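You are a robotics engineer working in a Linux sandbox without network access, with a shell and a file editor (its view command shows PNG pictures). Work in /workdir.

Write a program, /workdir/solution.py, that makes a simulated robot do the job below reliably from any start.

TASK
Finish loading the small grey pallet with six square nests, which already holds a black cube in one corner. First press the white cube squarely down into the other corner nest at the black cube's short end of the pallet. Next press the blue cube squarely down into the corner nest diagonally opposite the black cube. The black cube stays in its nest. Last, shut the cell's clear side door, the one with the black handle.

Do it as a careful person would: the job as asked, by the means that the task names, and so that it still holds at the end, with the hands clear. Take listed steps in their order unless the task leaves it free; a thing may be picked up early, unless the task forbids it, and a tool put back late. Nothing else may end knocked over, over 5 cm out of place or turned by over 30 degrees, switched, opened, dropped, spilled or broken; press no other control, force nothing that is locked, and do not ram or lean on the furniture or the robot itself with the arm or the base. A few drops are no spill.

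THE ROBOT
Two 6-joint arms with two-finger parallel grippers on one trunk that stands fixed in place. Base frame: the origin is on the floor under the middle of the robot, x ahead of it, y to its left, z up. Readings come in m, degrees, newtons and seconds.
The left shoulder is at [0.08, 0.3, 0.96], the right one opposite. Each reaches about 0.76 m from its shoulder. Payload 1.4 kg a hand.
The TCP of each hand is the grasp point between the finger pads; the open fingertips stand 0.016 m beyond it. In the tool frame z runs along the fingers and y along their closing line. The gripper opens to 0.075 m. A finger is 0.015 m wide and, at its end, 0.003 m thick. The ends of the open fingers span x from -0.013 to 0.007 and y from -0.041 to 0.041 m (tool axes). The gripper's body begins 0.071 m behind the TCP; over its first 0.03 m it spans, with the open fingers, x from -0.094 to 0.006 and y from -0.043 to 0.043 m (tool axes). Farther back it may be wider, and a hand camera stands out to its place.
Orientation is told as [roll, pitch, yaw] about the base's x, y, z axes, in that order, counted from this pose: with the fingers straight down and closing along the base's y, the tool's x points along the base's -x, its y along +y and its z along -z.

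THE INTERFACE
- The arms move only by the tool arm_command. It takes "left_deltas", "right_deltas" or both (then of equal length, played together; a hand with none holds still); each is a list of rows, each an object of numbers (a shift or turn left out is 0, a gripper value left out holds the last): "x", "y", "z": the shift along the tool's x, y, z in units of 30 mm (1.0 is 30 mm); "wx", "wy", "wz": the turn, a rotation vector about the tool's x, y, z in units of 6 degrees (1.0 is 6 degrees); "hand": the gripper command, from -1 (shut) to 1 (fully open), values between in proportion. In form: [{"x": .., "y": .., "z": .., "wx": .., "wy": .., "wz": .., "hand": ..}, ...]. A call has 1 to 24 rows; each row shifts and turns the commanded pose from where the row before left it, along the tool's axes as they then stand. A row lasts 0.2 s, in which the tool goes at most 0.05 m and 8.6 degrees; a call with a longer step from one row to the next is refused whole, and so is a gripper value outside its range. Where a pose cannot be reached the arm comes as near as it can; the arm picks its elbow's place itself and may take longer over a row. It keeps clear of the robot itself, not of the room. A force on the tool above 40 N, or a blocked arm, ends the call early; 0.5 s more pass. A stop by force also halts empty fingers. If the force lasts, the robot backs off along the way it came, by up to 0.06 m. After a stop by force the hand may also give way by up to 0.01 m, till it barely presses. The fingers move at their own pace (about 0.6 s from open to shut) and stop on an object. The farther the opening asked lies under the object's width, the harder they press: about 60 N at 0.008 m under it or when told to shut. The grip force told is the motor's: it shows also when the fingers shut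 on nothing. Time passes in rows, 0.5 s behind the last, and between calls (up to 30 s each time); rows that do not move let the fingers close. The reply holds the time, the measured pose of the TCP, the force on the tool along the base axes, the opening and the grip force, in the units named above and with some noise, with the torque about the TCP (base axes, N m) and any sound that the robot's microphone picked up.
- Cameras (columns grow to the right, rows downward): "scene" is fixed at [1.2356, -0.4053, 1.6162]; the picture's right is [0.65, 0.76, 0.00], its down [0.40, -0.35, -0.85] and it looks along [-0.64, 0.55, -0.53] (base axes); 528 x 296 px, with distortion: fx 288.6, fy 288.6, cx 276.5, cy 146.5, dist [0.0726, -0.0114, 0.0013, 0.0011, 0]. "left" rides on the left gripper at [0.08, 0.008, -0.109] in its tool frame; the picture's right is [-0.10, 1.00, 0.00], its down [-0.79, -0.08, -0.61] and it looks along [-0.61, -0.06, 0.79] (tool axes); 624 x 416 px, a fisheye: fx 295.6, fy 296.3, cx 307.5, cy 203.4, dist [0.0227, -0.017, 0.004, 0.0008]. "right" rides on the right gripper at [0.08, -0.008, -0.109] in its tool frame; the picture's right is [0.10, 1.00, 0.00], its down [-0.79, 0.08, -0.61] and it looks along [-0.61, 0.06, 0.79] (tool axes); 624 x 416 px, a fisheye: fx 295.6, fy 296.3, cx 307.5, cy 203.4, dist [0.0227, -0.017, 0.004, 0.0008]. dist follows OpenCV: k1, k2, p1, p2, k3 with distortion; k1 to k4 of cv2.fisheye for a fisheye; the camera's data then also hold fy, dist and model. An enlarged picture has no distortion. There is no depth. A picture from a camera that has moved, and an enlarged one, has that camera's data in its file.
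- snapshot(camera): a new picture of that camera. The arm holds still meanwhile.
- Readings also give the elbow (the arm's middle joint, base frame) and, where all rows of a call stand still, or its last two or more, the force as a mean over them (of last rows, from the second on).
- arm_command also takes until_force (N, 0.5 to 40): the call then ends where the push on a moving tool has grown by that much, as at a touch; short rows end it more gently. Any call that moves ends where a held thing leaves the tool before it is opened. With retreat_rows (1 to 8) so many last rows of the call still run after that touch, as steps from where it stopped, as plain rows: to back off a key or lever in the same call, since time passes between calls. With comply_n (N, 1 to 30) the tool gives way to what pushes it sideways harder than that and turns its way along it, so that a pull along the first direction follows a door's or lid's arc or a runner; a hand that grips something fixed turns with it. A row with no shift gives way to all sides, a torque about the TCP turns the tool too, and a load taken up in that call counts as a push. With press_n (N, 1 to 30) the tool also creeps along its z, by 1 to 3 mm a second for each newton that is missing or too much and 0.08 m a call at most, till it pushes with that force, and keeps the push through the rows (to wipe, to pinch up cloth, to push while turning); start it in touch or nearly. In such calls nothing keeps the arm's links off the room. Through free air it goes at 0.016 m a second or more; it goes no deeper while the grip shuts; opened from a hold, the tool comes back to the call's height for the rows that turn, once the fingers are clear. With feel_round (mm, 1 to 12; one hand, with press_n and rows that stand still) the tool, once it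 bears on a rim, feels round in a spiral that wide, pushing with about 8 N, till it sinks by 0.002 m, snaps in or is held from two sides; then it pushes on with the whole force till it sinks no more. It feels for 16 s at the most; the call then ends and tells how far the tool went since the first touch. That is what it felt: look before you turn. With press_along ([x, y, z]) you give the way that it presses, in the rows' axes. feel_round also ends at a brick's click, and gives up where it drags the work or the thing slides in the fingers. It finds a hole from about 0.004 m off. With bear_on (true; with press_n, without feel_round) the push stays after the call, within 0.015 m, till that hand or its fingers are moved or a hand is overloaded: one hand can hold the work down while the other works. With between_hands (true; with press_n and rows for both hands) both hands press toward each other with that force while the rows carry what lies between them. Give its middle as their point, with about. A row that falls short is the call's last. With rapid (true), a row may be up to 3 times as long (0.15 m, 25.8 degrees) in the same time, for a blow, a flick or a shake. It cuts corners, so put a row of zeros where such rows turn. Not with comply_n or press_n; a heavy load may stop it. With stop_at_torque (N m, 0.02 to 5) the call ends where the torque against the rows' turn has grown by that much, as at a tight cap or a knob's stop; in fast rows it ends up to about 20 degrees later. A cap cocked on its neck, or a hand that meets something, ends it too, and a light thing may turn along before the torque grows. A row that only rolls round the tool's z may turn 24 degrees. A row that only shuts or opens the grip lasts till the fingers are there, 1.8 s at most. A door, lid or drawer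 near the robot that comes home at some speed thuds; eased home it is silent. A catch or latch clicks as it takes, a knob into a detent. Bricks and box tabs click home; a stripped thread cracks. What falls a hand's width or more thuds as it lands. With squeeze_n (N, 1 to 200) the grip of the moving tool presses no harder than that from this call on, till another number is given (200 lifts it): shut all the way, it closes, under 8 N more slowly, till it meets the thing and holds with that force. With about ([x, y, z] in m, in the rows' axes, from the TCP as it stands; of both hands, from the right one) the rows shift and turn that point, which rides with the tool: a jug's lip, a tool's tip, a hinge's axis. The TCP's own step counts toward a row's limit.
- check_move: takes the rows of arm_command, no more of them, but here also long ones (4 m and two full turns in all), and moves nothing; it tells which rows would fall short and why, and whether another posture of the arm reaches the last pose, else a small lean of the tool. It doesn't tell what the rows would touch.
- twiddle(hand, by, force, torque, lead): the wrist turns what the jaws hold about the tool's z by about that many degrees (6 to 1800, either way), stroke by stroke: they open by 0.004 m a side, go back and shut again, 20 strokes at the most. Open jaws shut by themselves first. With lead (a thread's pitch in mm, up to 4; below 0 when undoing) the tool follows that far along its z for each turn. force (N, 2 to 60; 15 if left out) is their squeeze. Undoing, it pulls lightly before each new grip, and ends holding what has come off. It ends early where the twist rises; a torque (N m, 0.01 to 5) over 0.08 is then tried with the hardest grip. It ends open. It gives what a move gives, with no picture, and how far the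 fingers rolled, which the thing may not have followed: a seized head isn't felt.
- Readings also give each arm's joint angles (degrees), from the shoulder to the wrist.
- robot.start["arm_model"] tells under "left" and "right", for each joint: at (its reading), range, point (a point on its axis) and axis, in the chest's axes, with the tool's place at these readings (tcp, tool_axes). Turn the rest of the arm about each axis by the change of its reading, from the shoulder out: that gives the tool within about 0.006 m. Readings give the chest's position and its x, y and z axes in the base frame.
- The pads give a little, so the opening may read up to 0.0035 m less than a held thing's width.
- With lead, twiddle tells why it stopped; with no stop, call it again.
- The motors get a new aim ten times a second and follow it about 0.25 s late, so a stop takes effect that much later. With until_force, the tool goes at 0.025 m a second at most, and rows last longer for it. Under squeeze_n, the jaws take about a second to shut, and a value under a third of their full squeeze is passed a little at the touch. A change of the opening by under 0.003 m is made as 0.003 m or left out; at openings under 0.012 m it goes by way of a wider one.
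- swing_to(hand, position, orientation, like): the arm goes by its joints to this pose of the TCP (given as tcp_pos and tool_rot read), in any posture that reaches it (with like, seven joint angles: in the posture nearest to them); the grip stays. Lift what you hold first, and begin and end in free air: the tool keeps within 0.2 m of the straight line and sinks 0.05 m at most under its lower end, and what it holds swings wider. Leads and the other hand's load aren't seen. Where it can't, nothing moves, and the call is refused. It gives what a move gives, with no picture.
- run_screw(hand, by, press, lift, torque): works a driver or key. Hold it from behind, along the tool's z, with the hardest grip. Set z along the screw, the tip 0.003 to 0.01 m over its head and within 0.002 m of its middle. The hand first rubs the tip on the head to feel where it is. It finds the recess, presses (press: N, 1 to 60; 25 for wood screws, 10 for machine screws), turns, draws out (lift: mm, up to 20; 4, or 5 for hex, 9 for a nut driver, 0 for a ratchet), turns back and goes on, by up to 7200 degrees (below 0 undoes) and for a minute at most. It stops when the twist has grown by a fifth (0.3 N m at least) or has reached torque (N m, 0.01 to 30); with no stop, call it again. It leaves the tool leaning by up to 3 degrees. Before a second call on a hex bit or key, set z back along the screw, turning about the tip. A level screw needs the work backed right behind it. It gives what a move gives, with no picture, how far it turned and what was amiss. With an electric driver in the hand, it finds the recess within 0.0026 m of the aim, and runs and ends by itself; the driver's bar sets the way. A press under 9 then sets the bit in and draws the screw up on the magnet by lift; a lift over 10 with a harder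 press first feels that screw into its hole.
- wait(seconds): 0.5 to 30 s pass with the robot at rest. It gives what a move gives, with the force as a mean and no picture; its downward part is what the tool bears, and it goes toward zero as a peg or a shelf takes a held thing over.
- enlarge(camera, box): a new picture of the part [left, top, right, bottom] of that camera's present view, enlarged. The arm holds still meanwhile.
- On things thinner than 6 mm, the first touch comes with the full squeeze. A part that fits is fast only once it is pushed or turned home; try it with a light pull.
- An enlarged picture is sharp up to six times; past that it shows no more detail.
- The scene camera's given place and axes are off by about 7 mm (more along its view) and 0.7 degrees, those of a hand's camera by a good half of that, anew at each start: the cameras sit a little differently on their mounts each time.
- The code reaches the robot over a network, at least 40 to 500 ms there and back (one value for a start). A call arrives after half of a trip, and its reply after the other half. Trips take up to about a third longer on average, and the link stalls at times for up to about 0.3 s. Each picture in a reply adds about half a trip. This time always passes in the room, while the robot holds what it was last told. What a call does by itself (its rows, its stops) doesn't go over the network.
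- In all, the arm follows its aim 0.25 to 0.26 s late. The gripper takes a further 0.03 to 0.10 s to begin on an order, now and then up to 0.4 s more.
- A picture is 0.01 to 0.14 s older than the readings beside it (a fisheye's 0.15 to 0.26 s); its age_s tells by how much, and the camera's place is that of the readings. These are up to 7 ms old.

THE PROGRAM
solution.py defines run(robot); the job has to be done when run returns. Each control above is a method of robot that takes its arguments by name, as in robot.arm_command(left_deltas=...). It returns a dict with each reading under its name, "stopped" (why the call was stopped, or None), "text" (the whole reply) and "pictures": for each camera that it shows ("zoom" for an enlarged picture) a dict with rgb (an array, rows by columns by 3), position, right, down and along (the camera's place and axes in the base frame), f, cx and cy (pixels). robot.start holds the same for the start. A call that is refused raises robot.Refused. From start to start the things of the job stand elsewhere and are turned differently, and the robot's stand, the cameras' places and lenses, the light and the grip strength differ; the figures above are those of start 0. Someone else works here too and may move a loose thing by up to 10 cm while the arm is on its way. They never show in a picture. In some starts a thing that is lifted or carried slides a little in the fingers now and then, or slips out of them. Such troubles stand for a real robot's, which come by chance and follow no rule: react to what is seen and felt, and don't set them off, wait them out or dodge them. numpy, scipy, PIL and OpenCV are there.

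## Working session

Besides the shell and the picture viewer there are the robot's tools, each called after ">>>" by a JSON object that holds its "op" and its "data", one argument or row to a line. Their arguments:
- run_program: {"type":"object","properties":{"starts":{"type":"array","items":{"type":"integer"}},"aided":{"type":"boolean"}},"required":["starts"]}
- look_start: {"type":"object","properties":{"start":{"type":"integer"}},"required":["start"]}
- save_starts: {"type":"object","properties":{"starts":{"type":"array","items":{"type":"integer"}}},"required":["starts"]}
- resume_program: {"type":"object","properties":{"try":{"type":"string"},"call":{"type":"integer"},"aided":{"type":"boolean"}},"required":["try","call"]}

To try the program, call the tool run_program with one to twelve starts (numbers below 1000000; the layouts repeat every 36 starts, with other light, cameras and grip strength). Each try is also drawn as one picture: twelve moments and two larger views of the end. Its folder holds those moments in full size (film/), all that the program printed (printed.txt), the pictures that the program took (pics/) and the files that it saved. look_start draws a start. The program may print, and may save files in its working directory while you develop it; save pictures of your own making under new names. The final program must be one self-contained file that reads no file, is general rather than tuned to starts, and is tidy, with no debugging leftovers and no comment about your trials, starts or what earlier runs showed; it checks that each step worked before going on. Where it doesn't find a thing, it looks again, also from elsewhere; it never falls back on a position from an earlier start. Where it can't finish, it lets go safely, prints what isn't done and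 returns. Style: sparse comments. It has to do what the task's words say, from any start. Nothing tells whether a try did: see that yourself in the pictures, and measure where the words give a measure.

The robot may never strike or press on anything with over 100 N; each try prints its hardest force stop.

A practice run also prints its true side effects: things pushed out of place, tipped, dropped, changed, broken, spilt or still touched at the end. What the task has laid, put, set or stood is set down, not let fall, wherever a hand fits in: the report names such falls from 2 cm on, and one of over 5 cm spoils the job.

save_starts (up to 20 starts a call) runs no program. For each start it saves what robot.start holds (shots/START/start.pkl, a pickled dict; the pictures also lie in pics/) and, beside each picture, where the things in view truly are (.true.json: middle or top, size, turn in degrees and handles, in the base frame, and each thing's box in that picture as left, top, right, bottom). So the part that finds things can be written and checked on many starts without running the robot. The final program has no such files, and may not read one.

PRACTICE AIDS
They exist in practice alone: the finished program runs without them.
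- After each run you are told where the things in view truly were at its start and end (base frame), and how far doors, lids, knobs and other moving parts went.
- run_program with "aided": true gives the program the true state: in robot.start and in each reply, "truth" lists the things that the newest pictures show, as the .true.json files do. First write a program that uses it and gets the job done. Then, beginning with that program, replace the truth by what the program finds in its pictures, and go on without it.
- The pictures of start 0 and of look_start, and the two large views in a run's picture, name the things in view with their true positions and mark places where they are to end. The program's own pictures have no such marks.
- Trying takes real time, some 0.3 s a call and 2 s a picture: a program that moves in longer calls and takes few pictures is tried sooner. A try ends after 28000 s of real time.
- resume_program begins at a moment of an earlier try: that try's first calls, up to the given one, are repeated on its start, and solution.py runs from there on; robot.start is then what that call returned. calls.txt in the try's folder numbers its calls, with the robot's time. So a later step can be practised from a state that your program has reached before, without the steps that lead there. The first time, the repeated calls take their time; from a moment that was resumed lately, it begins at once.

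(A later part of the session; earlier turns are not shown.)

```bash
cd /workdir && ls -la . src dev runs && wc -l src/* && cat src/a_geometry.py src/b_vision.py
```

```text
.:
total 68
drwxr-xr-x  8 agent agent  4096 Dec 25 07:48 .
drwxr-xr-x 22 root  root   4096 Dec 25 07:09 ..
drwxr-xr-x  2 agent agent  4096 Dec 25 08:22 dev
drwxr-xr-x  2 agent agent  4096 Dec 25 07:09 pics
drwxr-xr-x 18 agent agent  4096 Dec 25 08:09 runs
drwxr-xr-x 38 agent agent  4096 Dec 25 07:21 shots
-rw-r--r--  1 agent agent 34130 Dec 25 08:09 solution.py
drwxr-xr-x  2 agent agent  4096 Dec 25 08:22 src
drwxr-xr-x  3 agent agent  4096 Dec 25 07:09 start0

dev:
total 11260
drwxr-xr-x 2 agent agent    4096 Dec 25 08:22 .
drwxr-xr-x 8 agent agent    4096 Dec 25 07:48 ..
-rw-r--r-- 1 agent agent     544 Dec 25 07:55 build.py
-rw-r--r-- 1 agent agent     470 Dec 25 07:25 cam.py
-rw-r--r-- 1 agent agent    2776 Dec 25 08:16 common.py
-rw-r--r-- 1 agent agent     327 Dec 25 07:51 f0.py
-rw-r--r-- 1 agent agent    2670 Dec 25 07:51 f1.py
-rw-r--r-- 1 agent agent    2024 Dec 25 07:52 f2.py
-rw-r--r-- 1 agent agent    2472 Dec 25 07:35 feas.py
-rw-r--r-- 1 agent agent    1486 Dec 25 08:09 hooks.py
-rw-r--r-- 1 agent agent     943 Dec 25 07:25 kin.py
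-rw-r--r-- 1 agent agent    1860 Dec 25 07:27 lib0.py
-rw-r--r-- 1 agent agent    4105 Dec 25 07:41 lib1.py
-rw-r--r-- 1 agent agent 2754104 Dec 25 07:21 m0.png
-rw-r--r-- 1 agent agent 2796407 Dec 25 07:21 m1.png
-rw-r--r-- 1 agent agent 2756321 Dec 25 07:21 m2.png
-rw-r--r-- 1 agent agent     330 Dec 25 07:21 mont.py
-rwxr-xr-x 1 agent agent     113 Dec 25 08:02 n.sh
-rw-r--r-- 1 agent agent    1073 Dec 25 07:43 shape.py
-rw-r--r-- 1 agent agent    1561 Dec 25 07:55 snapto.py
-rw-r--r-- 1 agent agent     863 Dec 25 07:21 summ.py
-rw-r--r-- 1 agent agent     958 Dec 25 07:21 summ2.py
-rw-r--r-- 1 agent agent    1633 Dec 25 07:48 t1.py
-rw-r--r-- 1 agent agent    1471 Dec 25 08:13 t10.py
-rw-r--r-- 1 agent agent     463 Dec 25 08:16 t11.py
-rw-r--r-- 1 agent agent    1996 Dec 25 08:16 t12.py
-rw-r--r-- 1 agent agent    1838 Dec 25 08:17 t13.py
-rw-r--r-- 1 agent agent    1030 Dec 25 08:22 t14.py
-rw-r--r-- 1 agent agent    1902 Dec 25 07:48 t2.py
-rw-r--r-- 1 agent agent     799 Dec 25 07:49 t3.py
-rw-r--r-- 1 agent agent    1151 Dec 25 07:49 t4.py
-rw-r--r-- 1 agent agent     545 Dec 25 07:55 t5.py
-rw-r--r-- 1 agent agent     416 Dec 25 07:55 t6.py
-rw-r--r-- 1 agent agent     646 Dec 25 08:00 t7.py
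-rw-r--r-- 1 agent agent     519 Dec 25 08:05 t8.py
-rw-r--r-- 1 agent agent     663 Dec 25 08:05 t9.py
-rw-r--r-- 1 agent agent     750 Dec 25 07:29 tile.py
-rw-r--r-- 1 agent agent 3059282 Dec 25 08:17 v.png
-rw-r--r-- 1 agent agent    2187 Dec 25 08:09 x0.py
-rw-r--r-- 1 agent agent    2319 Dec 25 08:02 x1.py
-rw-r--r-- 1 agent agent     942 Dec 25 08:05 x2.py
-rw-r--r-- 1 agent agent    2855 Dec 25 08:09 x3.py

runs:
total 72
drwxr-xr-x 18 agent agent 4096 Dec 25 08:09 .
drwxr-xr-x  8 agent agent 4096 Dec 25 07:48 ..
drwxr-xr-x  3 agent agent 4096 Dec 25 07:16 002_start1
drwxr-xr-x  4 agent agent 4096 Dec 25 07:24 004_start0
drwxr-xr-x  4 agent agent 4096 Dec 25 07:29 005_start0
drwxr-xr-x  4 agent agent 4096 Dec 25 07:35 006_start0
drwxr-xr-x  4 agent agent 4096 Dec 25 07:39 007_start0
drwxr-xr-x  4 agent agent 4096 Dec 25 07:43 008_start0
drwxr-xr-x  4 agent agent 4096 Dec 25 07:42 008_start16
drwxr-xr-x  4 agent agent 4096 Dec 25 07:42 008_start18
drwxr-xr-x  4 agent agent 4096 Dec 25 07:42 008_start2
drwxr-xr-x  4 agent agent 4096 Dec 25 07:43 008_start25
drwxr-xr-x  4 agent agent 4096 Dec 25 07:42 008_start28
drwxr-xr-x  4 agent agent 4096 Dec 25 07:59 009_start20
drwxr-xr-x  4 agent agent 4096 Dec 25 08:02 010_start20
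drwxr-xr-x  4 agent agent 4096 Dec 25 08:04 011_start20
drwxr-xr-x  4 agent agent 4096 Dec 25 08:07 012_start20
drwxr-xr-x  4 agent agent 4096 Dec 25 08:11 013_start20

src:
total 72
drwxr-xr-x 2 agent agent  4096 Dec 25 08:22 .
drwxr-xr-x 8 agent agent  4096 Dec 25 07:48 ..
-rw-r--r-- 1 agent agent  3062 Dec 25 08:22 a_geometry.py
-rw-r--r-- 1 agent agent 12869 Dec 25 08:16 b_vision.py
-rw-r--r-- 1 agent agent  9195 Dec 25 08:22 c_things.py
-rw-r--r-- 1 agent agent 10234 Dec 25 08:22 d_arm.py
-rw-r--r-- 1 agent agent 10779 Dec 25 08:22 e_world.py
-rw-r--r-- 1 agent agent  6392 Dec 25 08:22 f_plan.py
  103 src/a_geometry.py
  255 src/b_vision.py
  211 src/c_things.py
  211 src/d_arm.py
  216 src/e_world.py
  124 src/f_plan.py
 1120 total
"""Load the white and the blue cube into the pallet, then shut the guard door.

The things are found by fitting their edges to the pictures. Each picture of the pallet also tells
where the hand truly is, so all fine moves are made relative to what the hand's camera sees.
"""
import collections
import functools
import itertools

import cv2
import numpy as np
from scipy.ndimage import gaussian_filter1d
from scipy.spatial.transform import Rotation

EX, EY, EZ = np.eye(3)
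TABLE = 0.88
CUBE, BEVEL, BORE = 0.025, 0.001, 0.0035
PALLET = np.array([0.130, 0.088, 0.012])
NEST, NEST_PITCH, NEST_FLOOR = 0.0274, 0.042, 0.005
OPEN = 0.075


def unit(v):
    v = np.asarray(v, float)
    return v / (np.linalg.norm(v, axis=-1, keepdims=True) + 1e-12)


def turn(rotvec):
    return Rotation.from_rotvec(rotvec).as_matrix()


def rot(axis, degrees):
    (x, y, z), angle = axis, np.radians(degrees)
    K = np.array([[0, -z, y], [z, 0, -x], [-y, x, 0]])
    return np.eye(3) + np.sin(angle) * K + (1 - np.cos(angle)) * K @ K


def rotvec(R):
    return Rotation.from_matrix(R).as_rotvec()


def wrap(angle, period=360):
    return (angle + period / 2) % period - period / 2


def heading(v):
    return np.degrees(np.arctan2(v[1], v[0]))


class Pose:
    def __init__(self, p=(0, 0, 0), R=None):
        self.p = np.array(p, float)
        self.R = np.eye(3) if R is None else R

    def __matmul__(self, other):
        return Pose(self(other.p), self.R @ other.R)

    def __call__(self, points):
        return np.asarray(points) @ self.R.T + self.p

    def inverse(self):
        return Pose(-self.R.T @ self.p, self.R.T)

    def shifted(self, by):
        return Pose(self.p + by, self.R)

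    def turned(self, R, about):
        return Pose(about + R @ (self.p - about), R @ self.R)

    def apart(self, other):
        """Distance in m and angle in degrees."""
        return np.linalg.norm(self.p - other.p), np.degrees(np.linalg.norm(rotvec(self.R.T @ other.R)))

    @property
    def yaw(self):
        return heading(self.R[:, 0])


def flat(p, yaw):
    return Pose(p, rot(EZ, yaw))


def hand_axes(azimuth, lean, roll=0):
    """Fingers leaning away from the vertical toward the azimuth, closing level."""
    return rot(EZ, azimuth) @ rot(EY, -lean) @ np.diag([-1.0, 1.0, -1.0]) @ rot(EZ, roll)


class Box:
    def __init__(self, frame, low, high):
        low, high = np.array(low, float), np.array(high, float)
        self.to_local = (frame @ Pose((low + high) / 2)).inverse()
        self.half = (high - low) / 2

    def distance(self, points):
        d = np.abs(self.to_local(points)) - self.half
        return np.linalg.norm(np.maximum(d, 0), axis=-1) + np.minimum(d.max(axis=-1), 0)

    def hides(self, eye, points, grow=0.0):
        start = self.to_local(eye)
        way = self.to_local(points) - start + 1e-12
        a, b = (-self.half - grow - start) / way, (self.half + grow - start) / way
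        enter, leave = np.minimum(a, b).max(axis=-1), np.maximum(a, b).min(axis=-1)
        return (enter < leave) & (enter < 1) & (leave > 0)


# ---------------------------------------------------------------- pictures and edge fitting

class View:
    """A picture and the pose of its camera."""

    def __init__(self, picture):
        self.data = picture
        axes = np.array([picture['right'], picture['down'], picture['along']], float).T
        self.pose = Pose(picture['position'], Rotation.from_matrix(axes).as_matrix())
        self.rgb = picture['rgb'].astype(np.float32)
        self.grey = self.rgb.mean(axis=2)
        self.level = float(np.percentile(self.grey, 80)) + 1
        self.grey /= self.level
        grain = self.grey - cv2.GaussianBlur(self.grey, (0, 0), 1.5)
        self.faint = 0.003 + 0.6 * float(np.median(np.abs(grain)))
        self.hidden = np.zeros(self.grey.shape, np.uint8)
        self.fields = {}

    def project(self, points):
        c = self.data
        x, y, z = np.moveaxis((np.asarray(points) - self.pose.p) @ self.pose.R, -1, 0)
        k = c.get('dist')
        if c.get('model') == 'fisheye':
            r = np.hypot(x, y) + 1e-12
            t = np.arctan2(r, z)
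            t2 = t * t
            s = t * (1 + t2 * (k[0] + t2 * (k[1] + t2 * (k[2] + t2 * k[3])))) / r
            a, b = x * s, y * s
        else:
            z = np.maximum(z, 1e-4)
            a, b = x / z, y / z
            if k is not None:
                r2 = np.minimum(a * a + b * b, 2.5)
                s = 1 + r2 * (k[0] + r2 * (k[1] + r2 * k[4]))
                a, b = (a * s + 2 * k[2] * a * b + k[3] * (r2 + 2 * a * a),
                        b * s + 2 * k[3] * a * b + k[2] * (r2 + 2 * b * b))
        return np.stack([c['f'] * a + c['cx'], c.get('fy', c['f']) * b + c['cy']], axis=-1)

    def jacobian(self, points):
        uv = self.project(points)
        return np.stack([(self.project(points + 1e-5 * e) - uv) / 1e-5 for e in np.eye(3)], axis=-1)

    def scale(self, point):
        """Pixels per metre at this point."""
        return np.linalg.svd(self.jacobian(np.asarray(point)))[1].mean()

    def shows(self, uv, border=3):
        h, w = self.grey.shape
        inside = (uv[..., 0] > border) & (uv[..., 0] < w - 1 - border)
        inside &= (uv[..., 1] > border) & (uv[..., 1] < h - 1 - border)
        return inside & (nearest(self.hidden, uv) == 0)

    def field(self, blur):
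        if blur not in self.fields:
            self.fields[blur] = edge_field(self.grey, self.faint, blur)
        return self.fields[blur]

    def colour(self, points):
        uv = self.project(points)
        uv = uv[self.shows(uv, 1)]
        return np.median(nearest(self.rgb, uv), axis=0) if len(uv) else None


def nearest(image, uv):
    h, w = image.shape[:2]
    return image[np.clip(uv[..., 1] + 0.5, 0, h - 1).astype(int), np.clip(uv[..., 0] + 0.5, 0, w - 1).astype(int)]


def sample(image, uv):
    grid = np.clip(uv, -1e4, 1e4).reshape(len(uv), -1, 2).astype(np.float32)
    values = cv2.remap(image, grid, None, cv2.INTER_LINEAR, borderMode=cv2.BORDER_REPLICATE)
    return values.reshape(uv.shape[:-1] + image.shape[2:])


def edge_field(grey, faint, blur):
    """Edge directions, with sign (channels 0, 1) and without (2, 3), all but freed of contrast."""
    smooth = cv2.GaussianBlur(grey, (0, 0), max(0.8, 0.7 * blur))
    gx, gy = cv2.Sobel(smooth, cv2.CV_32F, 1, 0) / 8, cv2.Sobel(smooth, cv2.CV_32F, 0, 1) / 8
    size = np.hypot(gx, gy) + 1e-9
    weight = size ** 2 / (size ** 2 + (2.5 * faint / max(1.0, 0.7 * blur)) ** 2)
    c, s = gx / size, gy / size
    field = np.dstack([c, s, c * c - s * s, 2 * c * s]) * weight[..., None]
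    return cv2.GaussianBlur(field.astype(np.float32), (0, 0), 0.7 * blur)


class Edges:
    """Points on edges, their directions and, where it is known, the way to the brighter side."""

    def __init__(self):
        self.point, self.along, self.bright = np.zeros((3, 0, 3))

    def add(self, point, along, bright=(0, 0, 0)):
        self.point = np.vstack([self.point, point])
        self.along = np.vstack([self.along, np.broadcast_to(along, point.shape)])
        self.bright = np.vstack([self.bright, np.broadcast_to(bright, point.shape)])

    def line(self, a, b, count, bright=(0, 0, 0)):
        a, b = np.asarray(a, float), np.asarray(b, float)
        self.add(a + (np.arange(count)[:, None] + 0.5) / count * (b - a), unit(b - a), bright)

    def placed(self, pose, keep=slice(None)):
        out = Edges()
        out.add(pose(self.point[keep]), self.along[keep] @ pose.R.T, self.bright[keep] @ pose.R.T)
        return out

    def in_picture(self, view):
        """Pixels, normals (toward the brighter side) and whether that side is known."""
        J = view.jacobian(self.point)
        tangent = unit(np.einsum('nij,nj->ni', J, self.along))
        normal = tangent[:, ::-1] * [1, -1]
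        side = np.einsum('ni,nij,nj->n', normal, J, self.bright)
        return view.project(self.point), normal * np.where(side < 0, -1, 1)[:, None], side != 0


def seen_edges(view, thing, others=()):
    edges = thing.edges(thing.pose.inverse()(view.pose.p)).placed(thing.pose)
    keep = view.shows(view.project(edges.point))
    for other in others:
        if other is not thing:
            for box in other.screens():
                keep &= ~box.hides(view.pose.p, edges.point, other.halo)
    return edges.placed(Pose(), keep)


def agreement(view, uv, normal, signed, blur):
    """How well edges at uv[..., point, :] match the picture, from -1 to 1."""
    f = nearest(view.field(blur), uv)
    c, s = normal[..., 0], normal[..., 1]
    match = np.where(signed, f[..., 0] * c + f[..., 1] * s, f[..., 2] * (c * c - s * s) + f[..., 3] * 2 * c * s)
    return (match * view.shows(uv, 1)).mean(axis=-1)


def find_edges(view, uv, normal, signed, reach, length):
    """Offset along each normal of the likeliest edge, and its strength."""
    steps = np.arange(-np.ceil(reach) - 4, np.ceil(reach) + 4.1, 0.5)
    tangent = normal[:, ::-1] * [1, -1]
    grid = (uv[:, None, None] + steps[:, None, None] * normal[:, None, None]
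            + np.linspace(-length, length, 7)[:, None] * tangent[:, None, None])
    slope = 2 * gaussian_filter1d(sample(view.grey, grid).mean(axis=2), 2.0, axis=1, order=1)
    slope = np.where(signed[:, None], slope, np.abs(slope))
    peak = (slope >= np.roll(slope, 1, 1)) & (slope > np.roll(slope, -1, 1)) & (np.abs(steps) <= reach)
    peak &= slope > view.faint
    merit = np.where(peak, np.sqrt(np.abs(slope)) * np.exp(-(steps / reach) ** 2), 0)
    rows, i = np.arange(len(uv)), np.clip(merit.argmax(axis=1), 1, len(steps) - 2)
    before, top, after = slope[rows, i - 1], slope[rows, i], slope[rows, i + 1]
    fine = 0.25 * (before - after) / np.minimum(before - 2 * top + after, -1e-9)
    return steps[i] + np.clip(fine, -0.25, 0.25), np.where(merit.max(axis=1) > 0, top, 0)


class Freedom:
    """Lets the pose of a thing or a view shift (m) and turn (degrees) by about so much in a fit."""

    def __init__(self, owner, shift, spin, about=None, axes=None):
        self.owner, self.start = owner, owner.pose
        self.sigma = np.concatenate([np.broadcast_to(shift, 3), np.radians(np.broadcast_to(spin, 3))])
        self.about = owner.pose.p if about is None else about
        self.axes = np.eye(3) if axes is None else axes
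        self.x = np.zeros(6)

    def step(self, dx):
        self.x += dx
        d = self.x * self.sigma
        self.owner.pose = self.start.turned(turn(self.axes @ d[3:]), self.about).shifted(self.axes @ d[:3])

    def effect(self, points, pull):
        centre = self.about + self.axes @ (self.x * self.sigma)[:3]
        return np.hstack([pull @ self.axes, np.cross(points - centre, pull) @ self.axes]) * self.sigma


def solve(view, things, freedoms, local, target, normal, weight, noise):
    """Moves the free poses so that the things' edge points fall on their targets."""
    index = np.concatenate([np.full(len(p), i) for i, p in enumerate(local)])
    for _ in range(4):
        points = np.vstack([t.pose(p) for t, p in zip(things, local)])
        miss = np.einsum('ni,ni->n', target - view.project(points), normal)
        pull = np.einsum('ni,nij->nj', normal, view.jacobian(points))
        A = np.hstack([f.effect(points, pull) * (-1 if f.owner is view else (index == things.index(f.owner))[:, None])
                       for f in freedoms])
        w = weight / (1 + (miss / noise) ** 2) ** 2 / (2 * noise) ** 2
        x = np.concatenate([f.x for f in freedoms])
        dx = np.linalg.solve(A.T @ (A * w[:, None]) + np.eye(len(x)), A.T @ (w * miss) - x)
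        for i, f in enumerate(freedoms):
            f.step(dx[6 * i:6 * i + 6])


def fit(view, things, freedoms, reach, others=()):
    """Fits the free poses to the picture; returns for each thing the share of its edges that were found."""
    others = list(things) + list(others)
    scale = view.scale(things[0].pose.p)
    length, close = np.clip(0.0012 * scale, 1.5, 6), np.clip(0.0003 * scale, 0.8, 2.0)
    reaches = np.geomspace(max(reach, 2 * close), 2 * close, 4)
    for reach in list(reaches) + [None]:
        edges = [seen_edges(view, t, others) for t in things]
        if sum(len(e.point) for e in edges) < 12:
            return [0.0] * len(things)
        uv, normal, signed = (np.concatenate(a) for a in zip(*(e.in_picture(view) for e in edges)))
        offset, strength = find_edges(view, uv, normal, signed, reach or 2 * close, length)
        if reach:
            local = [t.pose.inverse()(e.point) for t, e in zip(things, edges)]
            solve(view, things, freedoms, local, uv + offset[:, None] * normal, normal,
                  strength / (strength + 3 * view.faint), 0.45 * reach)
    found = np.split((strength > 0) & (np.abs(offset) < close), np.cumsum([len(e.point) for e in edges])[:-1])
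    return [f.sum() / max(len(f), t.enough) for f, t in zip(found, things)]


def snap_to(view, things, freedom, span, blur, spins=(0,), scales=(1,), others=()):
    """Slides the things' outline over the picture and moves the free pose to the best match."""
    edges = [seen_edges(view, t, list(things) + list(others)) for t in things]
    if sum(len(e.point) for e in edges) < 12:
        return 0.0
    uv, normal, signed = (np.concatenate(a) for a in zip(*(e.in_picture(view) for e in edges)))
    steps = np.arange(-(span // blur), span // blur + 1) * blur
    shifts = np.stack(np.meshgrid(steps, steps), axis=-1).reshape(-1, 1, 2)
    middle, some, best = uv.mean(axis=0), slice(None, None, 1 + len(uv) // 120), (-2, uv, normal)
    for spin, scale in itertools.product(spins, scales):
        R = rot(EZ, spin)[:2, :2]
        outline, turned = middle + scale * (uv - middle) @ R.T, normal @ R.T
        score = agreement(view, outline[some] + shifts, turned[some], signed[some], blur)
        if score.max() > best[0]:
            best = score.max(), outline + shifts[score.argmax()], turned
    local = [t.pose.inverse()(e.point) for t, e in zip(things, edges)]
    for noise in (200, 4):
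        solve(view, things, [freedom], local, best[1], best[2], np.full(len(uv), noise ** 2 / 16), noise)
    return best[0]


def search_plane(view, outline, middle, radius, yaws, grain, count):
    """The best poses for a level outline within the radius round a point; the outline has its own height."""
    steps = np.arange(-radius, radius + grain / 2, grain)
    x, y = np.meshgrid(middle[0] + steps, middle[1] + steps)
    level = np.dstack([x, y, np.full(x.shape, middle[2] + outline.point[0, 2])])
    uv, pixels = view.project(level), grain * view.scale(middle)
    smooth = cv2.GaussianBlur(view.grey, (0, 0), np.clip(0.4 * pixels, 0.3, 3))
    field = edge_field(sample(smooth, uv), view.faint * min(1.0, pixels), 1.3) * view.shows(uv)[..., None]
    half = int(np.linalg.norm(outline.point[:, :2], axis=1).max() / grain) + 1
    signed, scores = np.any(outline.bright != 0, axis=1), []
    for yaw in yaws:
        edges = outline.placed(flat((0, 0, 0), yaw))
        c, s = np.where(signed[:, None], edges.bright, np.cross(EZ, edges.along)).T[:2]
        column, row = np.round(edges.point[:, :2] / grain).astype(int).T + half
        score = np.zeros(x.shape, np.float32)
        for k, weight in enumerate([c * signed, s * signed, (c * c - s * s) * ~signed, 2 * c * s * ~signed]):
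            if weight.any():
                kernel = np.zeros((2 * half + 1,) * 2, np.float32)
                np.add.at(kernel, (row, column), weight / len(weight))
                score += cv2.filter2D(field[..., k].astype(np.float32), -1, kernel, borderType=cv2.BORDER_CONSTANT)
        scores.append(score)
    best, which, poses = np.max(scores, axis=0), np.argmax(scores, axis=0), []
    for _ in range(count):
        at = np.unravel_index(best.argmax(), best.shape)
        poses.append(flat((x[at], y[at], middle[2]), yaws[which[at]]))
        best[np.hypot(x - x[at], y - y[at]) < 0.012] = -1
    return poses
```

```bash
cd /workdir && cat src/c_things.py src/d_arm.py
```

```text
# ---------------------------------------------------------------- the things

class Cube:
    enough, halo = 30, 0.001

    def __init__(self, name, pose=None):
        self.name, self.pose = name, pose

    def boxes(self):
        return [Box(self.pose, [-CUBE / 2] * 3, [CUBE / 2] * 3)]

    screens = boxes

    def top(self):
        out = Edges()
        for n in (EX, -EX, EY, -EY):
            middle, way = (n + EZ) * CUBE / 2, np.cross(EZ, n) * 0.011
            out.line(middle - way, middle + way, 7, -n * (self.name == 'white'))
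        self.add_bore(out, EZ)
        return out

    @staticmethod
    def add_bore(edges, n):
        angle, a = np.linspace(0, 2 * np.pi, 10, endpoint=False)[:, None], np.roll(n, 1)
        radial = np.cos(angle) * a + np.sin(angle) * np.cross(n, a)
        edges.add(n * CUBE / 2 + BORE * radial, np.cross(n, radial), radial)

    def has_colour(self, view):
        """Whether the faces turned to the camera look like this cube's."""
        eye = self.pose.inverse()(view.pose.p)
        colours = []
        for n in (s * e for e in np.eye(3) for s in (1, -1) if unit(eye - s * e * CUBE / 2) @ e * s > 0.2):
            a = np.roll(n, 1)
            spots = [n * CUBE / 2 + i * a + j * np.cross(n, a) for i in (-0.007, 0.007) for j in (-0.007, 0.007)]
            colours.append(view.colour(self.pose(np.array(spots))))
        ring = [self.pose.p * [1, 1, 0] + TABLE * EZ + 0.035 * rot(EZ, a)[0] for a in range(0, 360, 20)]
        colours, table = [c for c in colours if c is not None], view.colour(np.array(ring))
        if not colours or table is None:
            return False
        red, green, blue = max(colours, key=np.sum) / (table + 1)
        return {'blue': blue > 1.5 * red and blue > 1.15 * green,
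                'white': min(red, green, blue) > 0.6 and max(red, green, blue) < 1.35 * min(red, green, blue),
                'black': max(red, green, blue) < 0.6 and blue < 1.5 * red}[self.name]

    def edges(self, eye):
        out, dark = Edges(), self.name != 'white'
        faces = [s * e for e in np.eye(3) for s in (1, -1)]
        facing = [unit(eye - n * CUBE / 2) @ n for n in faces]
        for (n, fn), (m, fm) in itertools.combinations(zip(faces, facing), 2):
            if n @ m != 0 or max(fn, fm) < 0.05:
                continue
            way, middle = np.cross(n, m), (n + m) * (CUBE / 2 - BEVEL)
            if min(fn, fm) > 0.12:
                outward, rise = unit(n + m), (self.pose.R @ (n - m))[2]
                bright = (n - m) * np.sign(rise) * (abs(rise) > 0.6)
                if abs(rise) <= 0.6:
                    continue
            else:
                if min(fn, fm) > 0:
                    continue
                outward = unit(np.cross(way, eye - middle))
                outward *= np.sign(outward @ (n + m))
                bright = outward * dark
            middle = middle + BEVEL * outward
            out.line(middle - 0.0105 * way, middle + 0.0105 * way, 7, bright)
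        for n, fn in zip(faces, facing):
            if fn > 0.3:
                self.add_bore(out, n)
        return out


class Pallet:
    enough, halo = 80, -0.0005
    nests = [np.array([a * NEST_PITCH, b * NEST_PITCH, 0]) for a in (-1, 0, 1) for b in (-0.5, 0.5)]

    def __init__(self, pose=None):
        self.pose = pose

    def boxes(self):
        return [Box(self.pose, PALLET * [-0.5, -0.5, 0], PALLET * [0.5, 0.5, 1])]

    screens = boxes

    @classmethod
    def rims(cls, count):
        out = Edges()
        for nest, n in itertools.product(cls.nests, (EX, -EX, EY, -EY)):
            middle, way = nest + n * NEST / 2 + PALLET * EZ, np.cross(EZ, n) * 0.011
            out.line(middle - way, middle + way, count, n)
        return out

    def edges(self, eye):
        out = self.rims(5)
        for n in (EX, -EX, EY, -EY):
            way = np.cross(EZ, n) * (PALLET / 2 - 0.006)
            foot, count = n * PALLET / 2, int(np.linalg.norm(way) / 0.0035)
            facing = unit(eye - foot) @ n
            if abs(facing - 0.06) > 0.06:
                out.line(foot + PALLET * EZ - way, foot + PALLET * EZ + way, count, -n * (facing > 0))
            if facing > 0.12:
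                out.line(foot - way, foot + way, count // 2, n)
        return out

    def seat(self, corner):
        """The pose of a cube that is home in a corner nest, given by its two signs."""
        return self.pose @ Pose([corner[0] * NEST_PITCH, corner[1] * NEST_PITCH / 2, NEST_FLOOR + CUBE / 2])


class Cell:
    """The bench and its guard, from the foot of the door post: x along the front, y into the cell."""
    enough, halo = 50, 0.002
    LEFT, FRONT, SEAM, POST = -0.0247, -0.271, 0.0278, (-0.015, 0.015, 0.030)

    def __init__(self, pose=None):
        self.pose = pose

    def screens(self):
        return [Box(self.pose, (self.POST[0], 0, 0), (*self.POST[1:], 0.9))]

    def boxes(self):
        return self.screens() + [Box(self.pose, (self.LEFT, self.FRONT, -0.8), (1, 0.8, 0)),
                                 Box(self.pose, (0.07, 0.055, 0), (1, 0.8, 0.35)),
                                 Box(self.pose, (-0.02, -0.04, 0.26), (0.05, 0.03, 0.38))]

    @classmethod
    def outline(cls):
        out = Edges()
        out.line((cls.LEFT, -0.24, 0), (cls.LEFT, -0.02, 0), 40)
        out.line((0.03, cls.SEAM, 0), (0.30, cls.SEAM, 0), 40)
        out.line((0.0, cls.FRONT, 0), (0.25, cls.FRONT, 0), 16)
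        return out

    def edges(self, eye):
        out = self.outline()
        corners = np.array([(x, y, 0) for x in self.POST[:2] for y in (0, self.POST[2])])
        bearing = wrap(np.array([heading(c - eye) for c in corners]) - heading(-eye))
        for corner in corners[[bearing.argmin(), bearing.argmax()]]:
            out.line(corner + 0.01 * EZ, corner + 0.22 * EZ, 25)
        return out


class Door:
    """The side door, from its hinge: it lies along -y and shuts toward +x."""
    enough, halo = 25, 0.002
    HINGE, WIDTH, BAR, BAR_RADIUS = (0, 0.770, 0), 0.735, np.array([-0.043, -0.692, 0.32]), 0.0065

    def __init__(self, cell, angle):
        self.cell, self.pose = cell, cell.pose @ flat(self.HINGE, -angle)

    @property
    def angle(self):
        return wrap(self.cell.pose.yaw - self.pose.yaw)

    def screens(self):
        return [Box(self.pose, (-0.007, -self.WIDTH, -0.03), (0.007, 0.02 - self.WIDTH, 0.8))]

    def boxes(self):
        return [Box(self.pose, (-0.007, -self.WIDTH, -0.03), (0.007, 0, 0.8)),
                Box(self.pose, self.BAR - [0.008, 0.008, 0.075], self.BAR + [0.04, 0.008, 0.075])]

    def edges(self, eye):
        out = Edges()
        bars = [(self.BAR - 0.052 * EZ, self.BAR + 0.052 * EZ, 18)]
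        bars += [(self.BAR + [0.014, 0, z], self.BAR + [0.032, 0, z], 4) for z in (-0.065, 0.065)]
        for (a, b, count), side in itertools.product(bars, (1, -1)):
            outward = side * unit(np.cross(b - a, eye - a))
            out.line(a + self.BAR_RADIUS * outward, b + self.BAR_RADIUS * outward, count, outward)
        return out


class Fingers:
    """The outline that the fingers show to the hand's camera."""
    enough, halo = 50, 0
    inner = np.array([(-0.0100, 0.014), (-0.0173, 0.006), (-0.0266, -0.008), (-0.0439, -0.034)])
    outer = np.array([(0.0023, 0.014), (0.0067, -0.0115), (0.0114, -0.022), (0.0217, -0.047)])
    face, tip = 0.0065, 0.0158
    # along the finger, its far edge, its thickness
    sections = np.array([(0.0165, -0.009, 0.0028), (0.006, -0.0178, 0.004), (-0.0115, -0.0295, 0.007),
                         (-0.025, -0.0385, 0.013), (-0.04, -0.049, 0.0195), (-0.054, -0.07, 0.025),
                         (-0.066, -0.095, 0.025)])

    def __init__(self, pose, width):
        self.pose, self.width = pose, width

    def screens(self):
        return []

    def edges(self, eye):
        out, half = Edges(), self.width / 2
        for side in (1, -1):
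            inner = [(x, side * half, z) for x, z in self.inner]
            outer = [(self.face, side * (half + t), z) for t, z in self.outer]
            for line, bright in ((inner, -side * EY), (outer, side * EY)):
                for a, b in zip(line, line[1:]):
                    out.line(a, b, int(np.linalg.norm(np.subtract(a, b)) / 0.003), bright)
            out.line([self.face, side * (half + 0.0007), self.tip], [self.face, side * (half + 0.0023), self.tip], 2, EZ)
        return out

    def mask(self, view):
        """Marks the fingers and the gripper's body as hidden."""
        parts = [[(x, side * (self.width / 2 + y), z) for z, back, t in pair for x in (back, 0.007) for y in (0, t)]
                 for pair in zip(self.sections, self.sections[1:]) for side in (1, -1)]
        parts += [list(itertools.product((-0.094, 0.007), (y, y + 0.02), (-0.060, -0.105)))
                  for y in np.arange(-0.05, 0.04, 0.02)]
        for part in parts:
            uv = np.clip(view.project(self.pose(np.array(part))), -9000, 9000)
            cv2.fillConvexPoly(view.hidden, cv2.convexHull(np.round(uv).astype(np.int32)), 1)
        grow = 2 * int(1.5 + 0.0004 * view.scale(self.pose.p)) + 1
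        view.hidden = cv2.dilate(view.hidden, np.ones((grow, grow), np.uint8))


# ---------------------------------------------------------------- the arms

class Trouble(Exception):
    """A step did not work."""


class Arm:
    """One arm. Its true pose is the read one with an error on each joint and a shift, learnt from pictures."""
    UPPER, FORE, WRIST, BEND = 0.264, np.hypot(0.245, 0.06), 0.074, np.degrees(np.arctan2(0.06, 0.245))
    TCP = np.array([0.0441, 0, 0.1663])
    LOW, HIGH = np.array([[-100, -80, 19, -85, -80, -112], [100, 110, 165, 85, 80, 112]])
    SAG, PLAY = np.array([[0, 0, -0.15, 0, 0, 0], [0.2, 0.85, 0.4, 0.25, 0.35, 0.25]])
    SWING = np.array([0.7, 0, 0, 0, 0.7, 0.7])
    PITCH = np.array([False, True, True, True, False, False])
    STIFFNESS = np.array([1.8, 1.8, 1.8, 0.5, 0.2, 0.2])

    def __init__(self, robot, side):
        self.robot, self.side, self.reading = robot, side, robot.start
        self.base = np.array(robot.start['chest position']) + [0.06, 0.3 if side == 'left' else -0.3, 0]
        self.aim, self.trim, self.load = self.read, np.zeros(6), None
        self.error, self.learnt_at = np.zeros(9), None
        self.doubt = np.diag([0.6, 1.5, 2, 4, 2, 2.5, 0.01, 0.01, 0.01]) ** 2
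        self.eye = self.mount = self.read.inverse() @ View(robot.start['pictures'][side]).pose

    @property
    def read(self):
        R = Rotation.from_euler('xyz', self.reading[self.side + '_tool_rot'], degrees=True).as_matrix()
        return Pose(self.reading[self.side + '_tcp_pos'], R @ hand_axes(0, 0))

    @property
    def q(self):
        return self.angles(self.read)

    @property
    def pose(self):
        return self.true(self.q)

    @property
    def width(self):
        return self.reading[self.side + '_gripper_width']

    @property
    def force(self):
        return np.array(self.reading[self.side + '_wrist_force'])

    def links(self, q):
        """Shoulder, elbow and the two wrist joints."""
        pitch = np.radians([90, q[1], q[1] + q[2] - self.BEND, q[1] + q[2] + q[3]])
        ways = np.stack([np.sin(pitch), np.zeros(4), np.cos(pitch)], axis=1) @ rot(EZ, q[0]).T
        return self.base + np.cumsum(ways * np.array([0.02, self.UPPER, self.FORE, self.WRIST])[:, None], axis=0)

    def tool(self, q):
        R = rot(EZ, q[0]) @ rot(EY, q[1] + q[2] + q[3]) @ rot(EX, -q[4]) @ rot(EZ, q[5])
        return Pose(self.links(q)[3] + R @ self.TCP, R)

    def angles(self, tool):
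        """The inverse of tool; where the arm is too short, the elbow is straight."""
        wrist = tool.p - tool.R @ self.TCP - self.base
        out = unit(wrist * [1, 1, 0])
        side, z = np.array([-out[1], out[0], 0]), tool.R[:, 2]
        ahead = unit(z - side * (z @ side))
        a, b = (wrist - self.WRIST * ahead) @ out - 0.02, wrist[2] - self.WRIST * ahead[2]
        cosine = (a * a + b * b - self.UPPER ** 2 - self.FORE ** 2) / (2 * self.UPPER * self.FORE)
        elbow = np.arccos(min(1.0, max(-1.0, cosine)))
        shoulder = np.arctan2(a, b) - np.arctan2(self.FORE * np.sin(elbow), self.UPPER + self.FORE * np.cos(elbow))
        elbow += np.radians(self.BEND)
        x = ahead[2] * out - (ahead @ out) * EZ
        return wrap(np.degrees([np.arctan2(out[1], out[0]), shoulder, elbow,
                                np.arctan2(ahead @ out, ahead[2]) - shoulder - elbow,
                                np.arcsin(z @ side), np.arctan2(-x @ tool.R[:, 1], x @ tool.R[:, 0])]))

    def true(self, q):
        return self.tool(q + self.error[:6]).shifted(self.error[6:])

    def joints(self, pose):
        """The readings at a true pose, or None if it is out of reach."""
        true = self.angles(pose.shifted(-self.error[6:]))
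        q = true - self.error[:6]
        return q if np.all((q > self.LOW) & (q < self.HIGH)) and true[2] > self.LOW[2] else None

    def needs(self, pose):
        q = self.joints(pose)
        if q is None:
            raise Trouble('a place is out of reach')
        return q

    def spare_reach(self, q):
        return (self.UPPER + self.FORE) * (1 - np.cos(np.radians(q[2] + self.error[2] - self.BEND) / 2))

    def raised(self, pose, rise, back=0.0):
        """The pose lifted and drawn in toward the shoulder, by more than asked where reach demands it."""
        inward = unit((self.base - pose.p) * [1, 1, 0])
        for more in np.arange(0, 0.15, 0.002):
            lifted = pose.shifted(rise * EZ + (back + more) * inward)
            if self.joints(lifted) is not None:
                return lifted
        return pose.shifted(rise * EZ)

    def levers(self, q):
        """How the TCP shifts and turns for a degree of each joint."""
        now, nudged = self.true(q), [self.true(q + 0.01 * e) for e in np.eye(6)]
        return np.array([np.concatenate([t.p - now.p, rotvec(t.R @ now.R.T)]) for t in nudged]).T / 0.01

    def forecast(self):
        """How the error acts on the pose, and how uncertain it has become since it was last seen."""
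        way = 0.3 if self.learnt_at is None else np.linalg.norm(self.read.p - self.learnt_at)
        drift = np.array([0.05 + 0.6 * way] * 6 + [0.001 + 0.008 * way] * 3)
        return np.hstack([self.levers(self.q), np.eye(6, 3)]), self.doubt + np.diag(drift ** 2)

    def spread(self):
        """The likely error of the pose in m and degrees."""
        H, doubt = self.forecast()
        sigma = np.sqrt(np.diag(H @ doubt @ H.T))
        return min(sigma[:3].max() + 0.001, 0.012), min(np.degrees(sigma[3:].max()) + 0.3, 4)

    def learn(self, true):
        H, doubt = self.forecast()
        gain = doubt @ H.T @ np.linalg.inv(H @ doubt @ H.T + 1e-9 * np.eye(6))
        for _ in range(4):
            self.error = self.error + gain @ np.concatenate([true.p - self.pose.p, rotvec(true.R @ self.pose.R.T)])
        self.doubt, self.learnt_at = doubt - gain @ H @ doubt, self.read.p

    def send(self, aims, opening=None, **options):
        rows = []
        for aim in aims:
            step = self.aim.inverse() @ aim
            values = np.concatenate([step.p / 0.03, np.degrees(rotvec(step.R)) / 6])
            rows.append(dict(zip(('x', 'y', 'z', 'wx', 'wy', 'wz'), map(float, values))))
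            self.aim = aim
        if opening is not None:
            rows[0]['hand'] = float(np.clip(2 * opening / OPEN - 1, -1, 1))
        for i in range(0, len(rows), 24):
            self.reading = self.robot.arm_command(**{self.side + '_deltas': rows[i:i + 24]}, **options)
            LOG.append((self.side, self.angles(self.aim), self.q, self.reading, options))  #dev
            if self.reading['stopped']:
                self.aim = self.read
                raise Trouble('the %s arm was stopped: %s' % (self.side, self.reading['stopped']))

    def drive(self, stops, pace, opening=None):
        """Moves the aim through these joint angles, by at most pace metres a row, pausing at each."""
        aims, start = [], self.angles(self.aim)
        for q in np.maximum(stops, np.where(np.arange(6) == 2, self.BEND + 2, -180)):
            distance, angle = self.tool(start).apart(self.tool(q))
            count = int(max(distance / pace, max(angle, *np.abs(q - start) / 2) / min(5, 300 * pace))) + 1
            aims += aims[-1:] + [self.tool(start + (q - start) * (i + 1) / count) for i in range(count)]
            start = q
        self.send(aims, opening)

    def go(self, poses, pace=0.02, opening=None):
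        """Goes through the poses, aiming past each by what the joints' friction swallows."""
        stops, last = [], self.q
        for q in map(self.needs, poses):
            stops.append(q + self.SAG + np.clip(q - last, -self.PLAY, self.PLAY))
            last = q
        self.drive(stops, pace, opening)

    def land(self, pose, gain=1.0):
        """Comes down on the pose from the same side each time, so that the joints' play repeats."""
        q, top = self.needs(pose), self.needs(self.raised(pose, 0.011))
        lead = self.PLAY * np.where(self.PITCH, np.sign(q - top), 1)
        above, beside = top + self.SAG + self.trim + lead, top + self.SAG + self.trim - lead
        up = np.where(self.PITCH, beside, self.angles(self.aim))
        self.drive([up, beside - self.SWING, np.where(self.PITCH, beside, above), above + q - top], 0.008)
        self.trim = np.clip(self.trim + gain * (q - self.q), -0.9, 0.9)

    def sink(self, depth):
        """Goes on down from a landing without reversing a joint."""
        step = self.needs(self.pose.shifted(-depth * EZ)) - self.q
        self.drive([self.angles(self.aim) + step * self.PITCH], 0.003)

    def bear(self, force):
        """Loads the joints where they stand, so that the fingers push on what they touch with this force."""
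        lead = np.degrees(force @ self.levers(self.q)[:3]) / self.STIFFNESS
        self.drive([self.q + self.SAG + lead + np.clip(lead, -0.6 * self.PLAY, 0.6 * self.PLAY)], 0.006)

    def grip(self, opening):
        self.send([self.aim], opening)

    def view_of(self, picture):
        view = View(picture)
        view.pose = self.pose @ self.eye
        Fingers(self.pose, self.width).mask(view)
        return view

    def picture(self):
        return self.robot.snapshot(camera=self.side)['pictures'][self.side]

    def close_up(self, view, point, radius):
        return self.view_of(enlarge(self.robot, self.side, view, point, radius))

    def calibrate(self, picture):
        """Finds where the camera truly sits on the hand, from the fingers' outline."""
        view, fingers = View(picture), Fingers(Pose(), self.width)
        view.pose = self.mount
        freedom = Freedom(view, 0.004, 0.35)
        snap_to(view, [fingers], freedom, 36, 2, (-2, 0, 2), np.arange(0.88, 1.13, 0.04))
        share = fit(view, [fingers], [freedom], 7)[0]
        note('calibrate', self.side, share, mm(view.pose.p - self.mount.p))  #dev
        if share > 0.7:
            self.eye = view.pose
        return share > 0.7


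def enlarge(robot, camera, view, point, radius):
    size = np.array(view.grey.shape[::-1])
    half = np.clip(radius * view.scale(point), size[1] / 10, size[1] / 2 - 1)
    middle = np.clip(view.project(point), half, size - 1 - half)
    box = [int(a) for a in (*(middle - half), *(middle + half))]
    return robot.enlarge(camera=camera, box=box)['pictures']['zoom']
```

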